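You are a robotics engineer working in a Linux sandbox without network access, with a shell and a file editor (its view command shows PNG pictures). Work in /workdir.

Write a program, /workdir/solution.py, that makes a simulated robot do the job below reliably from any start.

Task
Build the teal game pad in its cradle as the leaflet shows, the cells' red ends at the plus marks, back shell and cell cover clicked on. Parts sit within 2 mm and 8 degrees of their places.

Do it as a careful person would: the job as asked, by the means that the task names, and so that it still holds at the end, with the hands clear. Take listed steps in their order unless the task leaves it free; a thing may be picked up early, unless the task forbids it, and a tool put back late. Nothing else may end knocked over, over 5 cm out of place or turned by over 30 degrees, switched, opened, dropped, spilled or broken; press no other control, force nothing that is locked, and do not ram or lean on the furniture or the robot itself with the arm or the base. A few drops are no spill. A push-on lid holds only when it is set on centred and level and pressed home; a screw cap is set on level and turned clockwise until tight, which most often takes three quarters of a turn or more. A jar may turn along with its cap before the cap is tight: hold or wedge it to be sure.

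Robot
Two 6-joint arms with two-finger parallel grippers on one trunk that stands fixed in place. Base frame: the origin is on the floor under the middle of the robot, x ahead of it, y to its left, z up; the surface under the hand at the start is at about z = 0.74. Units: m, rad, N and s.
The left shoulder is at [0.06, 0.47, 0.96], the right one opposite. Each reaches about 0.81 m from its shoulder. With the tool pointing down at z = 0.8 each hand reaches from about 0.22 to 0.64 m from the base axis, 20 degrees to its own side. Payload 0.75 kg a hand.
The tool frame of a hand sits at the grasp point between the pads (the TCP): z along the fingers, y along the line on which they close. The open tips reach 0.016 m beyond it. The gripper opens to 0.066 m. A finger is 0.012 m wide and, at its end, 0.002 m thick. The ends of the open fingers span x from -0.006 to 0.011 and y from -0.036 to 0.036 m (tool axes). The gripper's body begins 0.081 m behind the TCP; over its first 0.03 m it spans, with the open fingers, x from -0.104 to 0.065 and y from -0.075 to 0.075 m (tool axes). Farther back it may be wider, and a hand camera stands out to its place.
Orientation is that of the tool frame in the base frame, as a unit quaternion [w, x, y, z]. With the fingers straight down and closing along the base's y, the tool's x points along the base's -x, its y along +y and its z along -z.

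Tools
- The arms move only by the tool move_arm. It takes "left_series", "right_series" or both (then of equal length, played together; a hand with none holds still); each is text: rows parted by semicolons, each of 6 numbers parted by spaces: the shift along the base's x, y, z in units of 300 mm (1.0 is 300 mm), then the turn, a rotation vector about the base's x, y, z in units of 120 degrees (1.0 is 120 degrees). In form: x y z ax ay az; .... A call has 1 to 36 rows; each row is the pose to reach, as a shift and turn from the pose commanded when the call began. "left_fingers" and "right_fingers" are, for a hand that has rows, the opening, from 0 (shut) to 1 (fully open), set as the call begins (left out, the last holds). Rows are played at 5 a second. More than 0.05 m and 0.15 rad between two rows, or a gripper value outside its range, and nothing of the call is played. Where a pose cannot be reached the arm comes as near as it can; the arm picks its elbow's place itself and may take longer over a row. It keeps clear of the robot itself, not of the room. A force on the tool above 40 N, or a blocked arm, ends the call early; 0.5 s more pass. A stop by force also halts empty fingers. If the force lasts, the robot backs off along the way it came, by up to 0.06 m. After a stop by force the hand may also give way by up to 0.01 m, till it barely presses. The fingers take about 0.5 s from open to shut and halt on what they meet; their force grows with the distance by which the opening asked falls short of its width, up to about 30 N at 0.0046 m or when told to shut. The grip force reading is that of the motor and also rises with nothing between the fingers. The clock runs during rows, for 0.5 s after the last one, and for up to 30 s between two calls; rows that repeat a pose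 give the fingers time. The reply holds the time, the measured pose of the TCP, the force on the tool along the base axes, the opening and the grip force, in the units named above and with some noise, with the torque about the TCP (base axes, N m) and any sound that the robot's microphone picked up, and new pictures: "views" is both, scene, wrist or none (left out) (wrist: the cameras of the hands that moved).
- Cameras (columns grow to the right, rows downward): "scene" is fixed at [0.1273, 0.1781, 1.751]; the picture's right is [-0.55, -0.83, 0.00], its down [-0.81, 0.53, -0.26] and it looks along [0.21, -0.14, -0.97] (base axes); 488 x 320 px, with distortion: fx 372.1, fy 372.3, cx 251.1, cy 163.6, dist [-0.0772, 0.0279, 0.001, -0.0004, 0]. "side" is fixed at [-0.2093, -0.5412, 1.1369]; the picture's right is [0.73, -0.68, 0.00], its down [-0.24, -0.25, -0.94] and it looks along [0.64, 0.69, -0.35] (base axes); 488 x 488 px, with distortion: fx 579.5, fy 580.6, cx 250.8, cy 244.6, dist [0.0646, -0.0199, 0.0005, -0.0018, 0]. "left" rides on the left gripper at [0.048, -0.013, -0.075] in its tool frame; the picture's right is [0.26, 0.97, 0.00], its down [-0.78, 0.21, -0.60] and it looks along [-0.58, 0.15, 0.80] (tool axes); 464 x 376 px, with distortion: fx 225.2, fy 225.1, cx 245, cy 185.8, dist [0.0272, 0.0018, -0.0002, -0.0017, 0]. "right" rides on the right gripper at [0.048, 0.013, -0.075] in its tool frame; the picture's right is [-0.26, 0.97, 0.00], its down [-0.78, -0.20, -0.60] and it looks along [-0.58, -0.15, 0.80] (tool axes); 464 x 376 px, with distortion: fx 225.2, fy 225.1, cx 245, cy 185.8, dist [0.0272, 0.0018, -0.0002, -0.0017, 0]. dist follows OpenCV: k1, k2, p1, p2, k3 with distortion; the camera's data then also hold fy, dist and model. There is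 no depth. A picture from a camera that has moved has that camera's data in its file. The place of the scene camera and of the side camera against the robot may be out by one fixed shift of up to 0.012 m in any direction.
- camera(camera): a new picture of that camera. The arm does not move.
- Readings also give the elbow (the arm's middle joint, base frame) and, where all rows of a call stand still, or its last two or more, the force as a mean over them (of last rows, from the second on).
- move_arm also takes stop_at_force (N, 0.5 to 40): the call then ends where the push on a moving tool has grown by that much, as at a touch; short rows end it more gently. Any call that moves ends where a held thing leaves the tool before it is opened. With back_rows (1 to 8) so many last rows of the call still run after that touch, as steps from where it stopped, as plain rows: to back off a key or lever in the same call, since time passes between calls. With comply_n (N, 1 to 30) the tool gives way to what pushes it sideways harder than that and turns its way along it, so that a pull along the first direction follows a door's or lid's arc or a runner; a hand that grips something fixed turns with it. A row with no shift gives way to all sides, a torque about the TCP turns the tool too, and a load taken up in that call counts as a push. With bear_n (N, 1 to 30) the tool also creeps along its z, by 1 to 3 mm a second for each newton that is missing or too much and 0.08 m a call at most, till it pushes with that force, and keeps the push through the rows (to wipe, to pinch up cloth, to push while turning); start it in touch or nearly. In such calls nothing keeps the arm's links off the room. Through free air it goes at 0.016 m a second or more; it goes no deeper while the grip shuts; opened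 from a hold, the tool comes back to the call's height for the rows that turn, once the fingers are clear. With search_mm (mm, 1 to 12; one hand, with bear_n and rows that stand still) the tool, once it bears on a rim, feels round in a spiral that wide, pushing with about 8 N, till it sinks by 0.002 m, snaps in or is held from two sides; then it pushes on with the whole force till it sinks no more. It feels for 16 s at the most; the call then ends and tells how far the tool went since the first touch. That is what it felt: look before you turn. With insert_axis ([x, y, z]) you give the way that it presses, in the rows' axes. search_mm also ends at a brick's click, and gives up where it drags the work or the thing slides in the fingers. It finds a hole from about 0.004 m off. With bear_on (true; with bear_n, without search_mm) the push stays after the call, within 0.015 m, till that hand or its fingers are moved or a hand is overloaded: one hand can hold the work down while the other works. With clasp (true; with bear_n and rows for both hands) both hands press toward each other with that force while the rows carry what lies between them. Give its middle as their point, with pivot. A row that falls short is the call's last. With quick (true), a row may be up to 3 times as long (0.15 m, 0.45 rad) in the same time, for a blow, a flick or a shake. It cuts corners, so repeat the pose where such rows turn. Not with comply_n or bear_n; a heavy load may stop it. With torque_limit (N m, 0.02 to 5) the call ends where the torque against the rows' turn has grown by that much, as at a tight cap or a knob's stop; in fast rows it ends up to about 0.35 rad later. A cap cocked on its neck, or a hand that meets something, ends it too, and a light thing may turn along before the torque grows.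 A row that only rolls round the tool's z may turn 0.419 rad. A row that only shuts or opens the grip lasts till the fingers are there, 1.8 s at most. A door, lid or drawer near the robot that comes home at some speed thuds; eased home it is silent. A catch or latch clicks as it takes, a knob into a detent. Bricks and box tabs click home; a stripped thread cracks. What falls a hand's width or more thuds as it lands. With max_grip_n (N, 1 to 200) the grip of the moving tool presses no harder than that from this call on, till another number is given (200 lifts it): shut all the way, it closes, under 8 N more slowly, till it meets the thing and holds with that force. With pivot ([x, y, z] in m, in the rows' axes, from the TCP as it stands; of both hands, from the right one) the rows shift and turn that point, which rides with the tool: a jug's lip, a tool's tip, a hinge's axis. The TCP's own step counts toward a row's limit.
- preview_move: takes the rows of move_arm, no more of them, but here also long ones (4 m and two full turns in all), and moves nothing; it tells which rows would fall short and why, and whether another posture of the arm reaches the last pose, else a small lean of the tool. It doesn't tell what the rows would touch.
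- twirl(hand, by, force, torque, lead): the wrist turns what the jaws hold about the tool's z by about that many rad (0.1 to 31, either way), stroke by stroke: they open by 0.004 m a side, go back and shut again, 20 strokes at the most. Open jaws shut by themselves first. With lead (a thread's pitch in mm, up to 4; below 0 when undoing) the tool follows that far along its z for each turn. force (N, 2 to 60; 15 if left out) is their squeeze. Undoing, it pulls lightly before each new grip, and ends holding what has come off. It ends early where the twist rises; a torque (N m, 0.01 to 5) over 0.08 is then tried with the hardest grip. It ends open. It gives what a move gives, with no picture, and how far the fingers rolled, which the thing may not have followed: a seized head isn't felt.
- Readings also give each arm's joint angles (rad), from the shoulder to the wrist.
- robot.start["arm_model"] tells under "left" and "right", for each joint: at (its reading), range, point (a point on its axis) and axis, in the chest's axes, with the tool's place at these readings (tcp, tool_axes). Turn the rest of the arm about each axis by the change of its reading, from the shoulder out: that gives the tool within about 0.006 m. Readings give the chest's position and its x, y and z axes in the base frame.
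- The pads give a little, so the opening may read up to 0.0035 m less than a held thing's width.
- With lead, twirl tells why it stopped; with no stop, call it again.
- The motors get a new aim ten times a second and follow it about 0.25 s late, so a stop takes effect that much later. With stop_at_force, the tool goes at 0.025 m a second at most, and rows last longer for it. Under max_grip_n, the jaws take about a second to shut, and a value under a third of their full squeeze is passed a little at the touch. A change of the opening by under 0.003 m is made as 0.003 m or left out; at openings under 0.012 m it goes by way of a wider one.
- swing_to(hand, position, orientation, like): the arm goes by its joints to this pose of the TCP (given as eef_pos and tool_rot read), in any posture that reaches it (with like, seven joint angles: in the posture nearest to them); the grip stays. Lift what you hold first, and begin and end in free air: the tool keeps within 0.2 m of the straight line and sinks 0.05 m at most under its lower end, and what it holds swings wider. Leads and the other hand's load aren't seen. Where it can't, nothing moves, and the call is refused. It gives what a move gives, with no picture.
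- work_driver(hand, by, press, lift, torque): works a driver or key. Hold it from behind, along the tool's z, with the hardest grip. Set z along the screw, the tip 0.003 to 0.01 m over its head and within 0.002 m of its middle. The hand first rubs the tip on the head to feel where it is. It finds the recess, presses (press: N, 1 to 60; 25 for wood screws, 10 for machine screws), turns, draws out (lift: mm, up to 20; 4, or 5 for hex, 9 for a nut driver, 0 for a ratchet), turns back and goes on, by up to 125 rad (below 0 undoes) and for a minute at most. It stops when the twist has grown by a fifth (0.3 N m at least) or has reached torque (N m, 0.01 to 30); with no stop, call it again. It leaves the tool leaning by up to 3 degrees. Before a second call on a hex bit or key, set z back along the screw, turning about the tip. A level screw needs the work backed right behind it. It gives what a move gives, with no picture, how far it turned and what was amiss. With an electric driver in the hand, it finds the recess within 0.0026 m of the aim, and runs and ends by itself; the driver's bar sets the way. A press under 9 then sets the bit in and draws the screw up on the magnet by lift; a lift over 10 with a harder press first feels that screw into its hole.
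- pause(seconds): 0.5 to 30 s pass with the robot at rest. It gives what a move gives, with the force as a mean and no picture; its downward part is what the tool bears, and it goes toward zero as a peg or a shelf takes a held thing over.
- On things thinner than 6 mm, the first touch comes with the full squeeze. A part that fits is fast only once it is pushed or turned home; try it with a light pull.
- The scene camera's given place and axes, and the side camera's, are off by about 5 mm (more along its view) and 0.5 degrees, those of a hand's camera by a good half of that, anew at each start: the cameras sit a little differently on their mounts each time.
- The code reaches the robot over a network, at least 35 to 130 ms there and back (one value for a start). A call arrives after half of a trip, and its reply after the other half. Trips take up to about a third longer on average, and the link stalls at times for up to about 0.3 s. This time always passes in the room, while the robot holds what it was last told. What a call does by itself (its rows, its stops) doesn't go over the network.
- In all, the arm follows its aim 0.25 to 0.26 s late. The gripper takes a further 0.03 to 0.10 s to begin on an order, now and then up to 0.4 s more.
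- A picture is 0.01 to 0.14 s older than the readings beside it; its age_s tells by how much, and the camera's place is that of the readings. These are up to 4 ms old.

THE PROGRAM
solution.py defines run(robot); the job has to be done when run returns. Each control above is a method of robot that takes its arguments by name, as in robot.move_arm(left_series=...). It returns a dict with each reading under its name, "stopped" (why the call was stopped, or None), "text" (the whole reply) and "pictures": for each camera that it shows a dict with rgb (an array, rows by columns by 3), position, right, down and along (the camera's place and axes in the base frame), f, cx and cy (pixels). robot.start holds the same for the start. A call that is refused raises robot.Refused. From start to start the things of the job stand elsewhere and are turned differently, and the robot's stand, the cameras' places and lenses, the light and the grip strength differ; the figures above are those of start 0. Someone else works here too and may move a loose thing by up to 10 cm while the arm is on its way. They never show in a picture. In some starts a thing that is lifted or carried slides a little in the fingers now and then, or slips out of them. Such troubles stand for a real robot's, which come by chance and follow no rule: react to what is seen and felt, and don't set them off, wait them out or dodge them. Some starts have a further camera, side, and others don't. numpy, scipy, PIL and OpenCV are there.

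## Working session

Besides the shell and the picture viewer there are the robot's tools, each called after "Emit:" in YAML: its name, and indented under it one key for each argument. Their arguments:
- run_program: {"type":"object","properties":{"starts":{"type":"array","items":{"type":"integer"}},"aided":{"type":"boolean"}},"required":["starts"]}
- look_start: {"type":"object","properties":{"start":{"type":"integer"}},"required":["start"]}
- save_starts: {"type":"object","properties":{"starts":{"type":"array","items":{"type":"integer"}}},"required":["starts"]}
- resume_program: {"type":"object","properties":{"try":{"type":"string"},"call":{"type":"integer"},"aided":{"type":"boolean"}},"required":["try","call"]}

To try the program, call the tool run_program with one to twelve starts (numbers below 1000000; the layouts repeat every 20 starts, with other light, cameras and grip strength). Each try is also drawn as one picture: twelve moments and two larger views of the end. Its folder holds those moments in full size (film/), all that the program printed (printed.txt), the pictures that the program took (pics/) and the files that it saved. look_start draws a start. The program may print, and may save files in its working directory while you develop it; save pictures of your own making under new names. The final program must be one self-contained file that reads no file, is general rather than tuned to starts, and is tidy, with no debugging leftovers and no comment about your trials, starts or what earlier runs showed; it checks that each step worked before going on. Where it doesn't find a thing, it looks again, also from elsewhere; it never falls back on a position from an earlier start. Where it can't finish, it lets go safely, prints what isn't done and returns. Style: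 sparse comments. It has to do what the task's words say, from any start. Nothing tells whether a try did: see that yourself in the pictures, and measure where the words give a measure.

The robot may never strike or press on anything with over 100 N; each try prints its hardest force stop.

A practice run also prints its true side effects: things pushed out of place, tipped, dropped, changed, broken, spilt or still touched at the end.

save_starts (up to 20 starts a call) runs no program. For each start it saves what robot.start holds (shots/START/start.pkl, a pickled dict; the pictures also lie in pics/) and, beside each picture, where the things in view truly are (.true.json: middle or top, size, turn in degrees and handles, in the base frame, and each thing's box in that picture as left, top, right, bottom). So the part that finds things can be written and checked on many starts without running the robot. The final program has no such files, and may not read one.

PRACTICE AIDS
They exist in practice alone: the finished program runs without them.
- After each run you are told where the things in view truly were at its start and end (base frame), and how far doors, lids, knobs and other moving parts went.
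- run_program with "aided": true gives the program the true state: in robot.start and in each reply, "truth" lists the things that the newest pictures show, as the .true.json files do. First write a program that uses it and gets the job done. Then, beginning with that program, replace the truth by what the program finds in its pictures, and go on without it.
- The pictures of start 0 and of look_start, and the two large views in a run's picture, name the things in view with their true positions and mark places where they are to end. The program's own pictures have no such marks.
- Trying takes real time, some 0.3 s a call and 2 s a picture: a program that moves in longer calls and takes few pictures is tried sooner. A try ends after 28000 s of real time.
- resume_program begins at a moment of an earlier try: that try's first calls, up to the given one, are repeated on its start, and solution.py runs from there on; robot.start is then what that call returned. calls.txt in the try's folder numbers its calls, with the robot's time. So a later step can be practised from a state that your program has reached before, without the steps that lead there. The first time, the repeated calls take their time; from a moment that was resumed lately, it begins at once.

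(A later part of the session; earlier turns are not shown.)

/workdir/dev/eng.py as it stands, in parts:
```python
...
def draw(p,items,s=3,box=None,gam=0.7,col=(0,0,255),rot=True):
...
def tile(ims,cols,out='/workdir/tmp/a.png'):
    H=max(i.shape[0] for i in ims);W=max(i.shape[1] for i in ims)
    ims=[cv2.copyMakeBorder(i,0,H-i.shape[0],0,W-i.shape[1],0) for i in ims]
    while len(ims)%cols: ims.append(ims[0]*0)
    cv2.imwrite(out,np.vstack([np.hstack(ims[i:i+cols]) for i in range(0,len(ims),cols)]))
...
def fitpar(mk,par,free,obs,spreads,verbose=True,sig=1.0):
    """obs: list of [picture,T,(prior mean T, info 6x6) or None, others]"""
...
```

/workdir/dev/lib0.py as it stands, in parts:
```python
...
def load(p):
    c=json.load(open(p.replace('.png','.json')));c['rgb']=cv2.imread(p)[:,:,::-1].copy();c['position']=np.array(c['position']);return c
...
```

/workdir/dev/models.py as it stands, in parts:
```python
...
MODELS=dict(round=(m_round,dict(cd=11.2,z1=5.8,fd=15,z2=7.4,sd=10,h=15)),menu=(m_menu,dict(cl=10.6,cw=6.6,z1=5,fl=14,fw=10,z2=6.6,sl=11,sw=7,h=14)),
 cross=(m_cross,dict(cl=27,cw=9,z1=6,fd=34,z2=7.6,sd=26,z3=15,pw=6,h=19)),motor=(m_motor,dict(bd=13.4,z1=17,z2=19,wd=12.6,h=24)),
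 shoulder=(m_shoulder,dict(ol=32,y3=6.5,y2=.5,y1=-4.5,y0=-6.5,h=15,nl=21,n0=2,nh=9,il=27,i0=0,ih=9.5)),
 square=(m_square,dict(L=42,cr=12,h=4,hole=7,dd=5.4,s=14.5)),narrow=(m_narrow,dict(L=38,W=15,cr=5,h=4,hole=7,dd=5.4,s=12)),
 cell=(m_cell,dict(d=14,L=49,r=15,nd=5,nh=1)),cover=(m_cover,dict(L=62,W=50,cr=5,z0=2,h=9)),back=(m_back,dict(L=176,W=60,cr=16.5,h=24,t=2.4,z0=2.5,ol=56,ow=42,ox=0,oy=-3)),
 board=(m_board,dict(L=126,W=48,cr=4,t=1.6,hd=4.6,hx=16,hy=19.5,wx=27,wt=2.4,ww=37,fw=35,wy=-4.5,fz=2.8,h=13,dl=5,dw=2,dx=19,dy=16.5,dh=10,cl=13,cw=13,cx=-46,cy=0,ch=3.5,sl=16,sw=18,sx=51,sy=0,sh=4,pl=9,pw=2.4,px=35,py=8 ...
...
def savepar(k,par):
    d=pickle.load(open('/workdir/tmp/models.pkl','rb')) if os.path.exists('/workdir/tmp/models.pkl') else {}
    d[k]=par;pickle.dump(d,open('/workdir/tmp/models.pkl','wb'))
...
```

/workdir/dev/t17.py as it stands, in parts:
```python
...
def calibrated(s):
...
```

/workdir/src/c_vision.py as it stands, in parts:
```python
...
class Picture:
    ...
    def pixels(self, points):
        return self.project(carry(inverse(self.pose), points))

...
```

View /workdir/tmp/a.png

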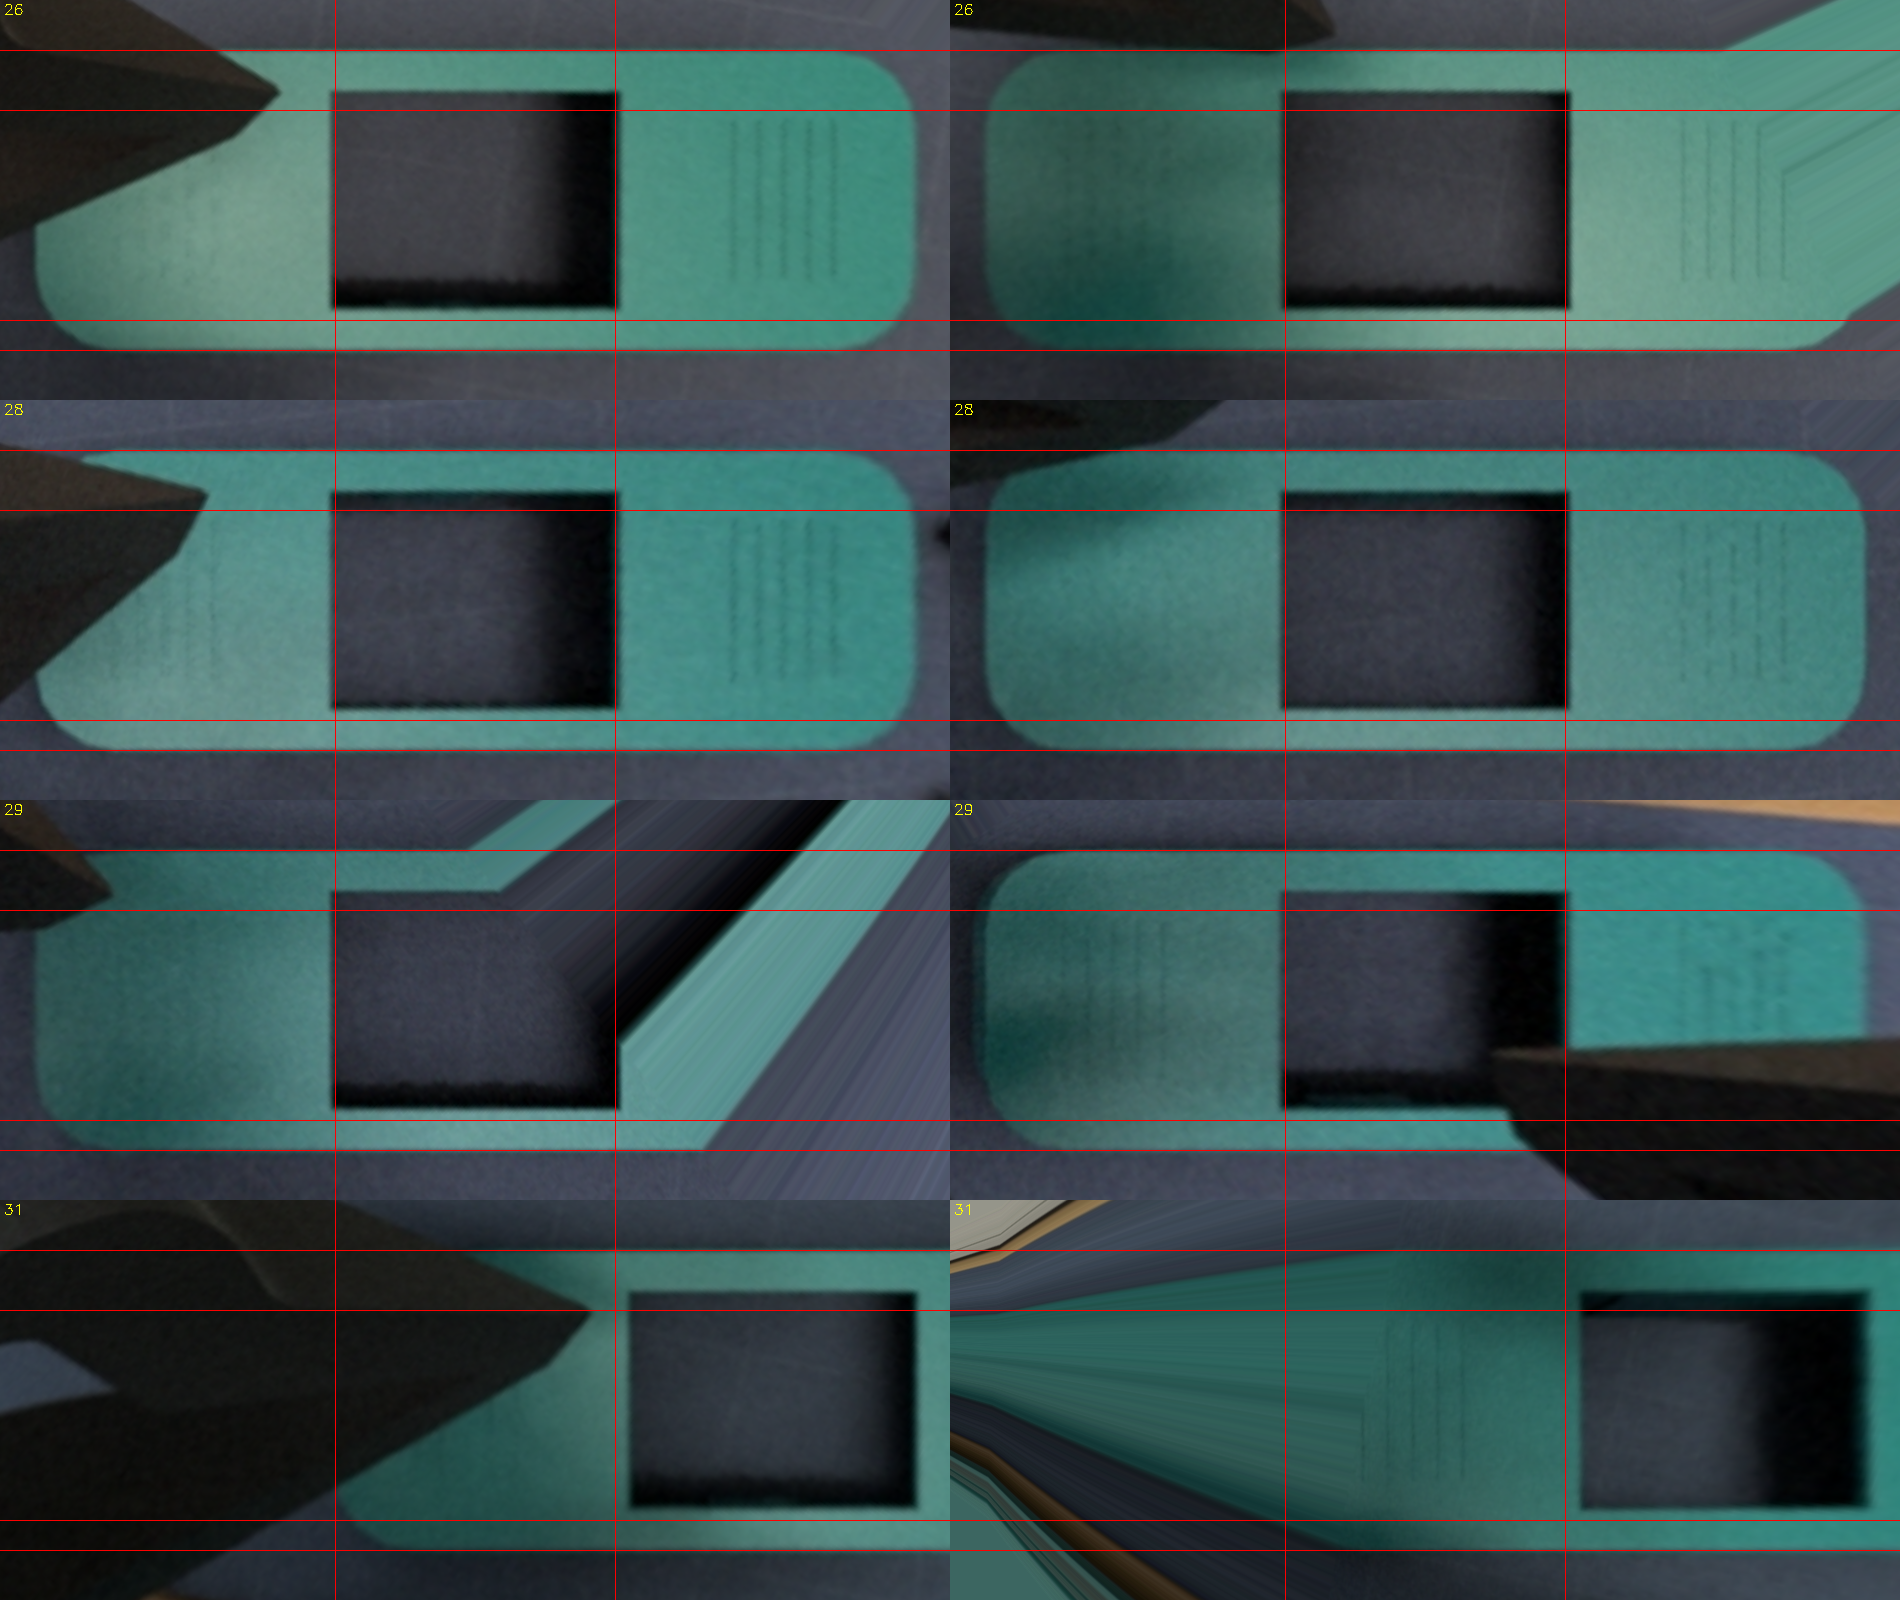

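```bash
cd /workdir/dev; cat > t19.py <<'E'
exec(open("t17.py").read().split("\nif __name__")[0])
KEEP=pickle.load(open('../tmp/backposes.pkl','rb'));m,par=MODELS['back'];par.update(W=60,cr=16.5,h=24,t=2.4,z0=0,ol=57.6,ow=43.6,ox=0,oy=0);obs=[];ims=[]
for s in (26,28,29):
    arms,V,S=calibrated(s)
    for ss,j,T in KEEP:
        if ss==s: obs.append([V[j],T,None])
    if s==29:
        for p in [p for p in V if p.tag=='shell'][:6:1]:
            c=p.pixels(S[:3,3]).astype(int);ims.append(draw(p,[],2.2,(c[0]-140,c[1]-110,c[0]+140,c[1]+110)))
par=fitpar(m,par,['W','cr','h','ol','ow','ox','oy'],obs,(2,2,1.5,1.5,1.2,1,1,.8,.8),sig=1.5);savepar('back',par)
tile(ims,3)
E
python t19.py
```

```text
2 0.703 0.76 | 2 0.752 0.25 | 1.5 0.768 0.06 | 1.5 0.771 0.02 | 1.2 0.77 0.04 | 1 0.771 0.05 | 1 0.77 0.03 | 0.8 0.769 0.04 | 0.8 0.768 0.02 | 
 {'L': 176, 'W': 60.08, 'cr': 16.485, 'h': 24.059, 't': 2.4, 'z0': 0, 'ol': 58.728, 'ow': 43.912, 'ox': 0.551, 'oy': 0.21}
sd {'W': 0.06, 'cr': 0.1, 'h': 0.12, 'ol': 0.07, 'ow': 0.06, 'ox': 0.08, 'oy': 0.03}
```

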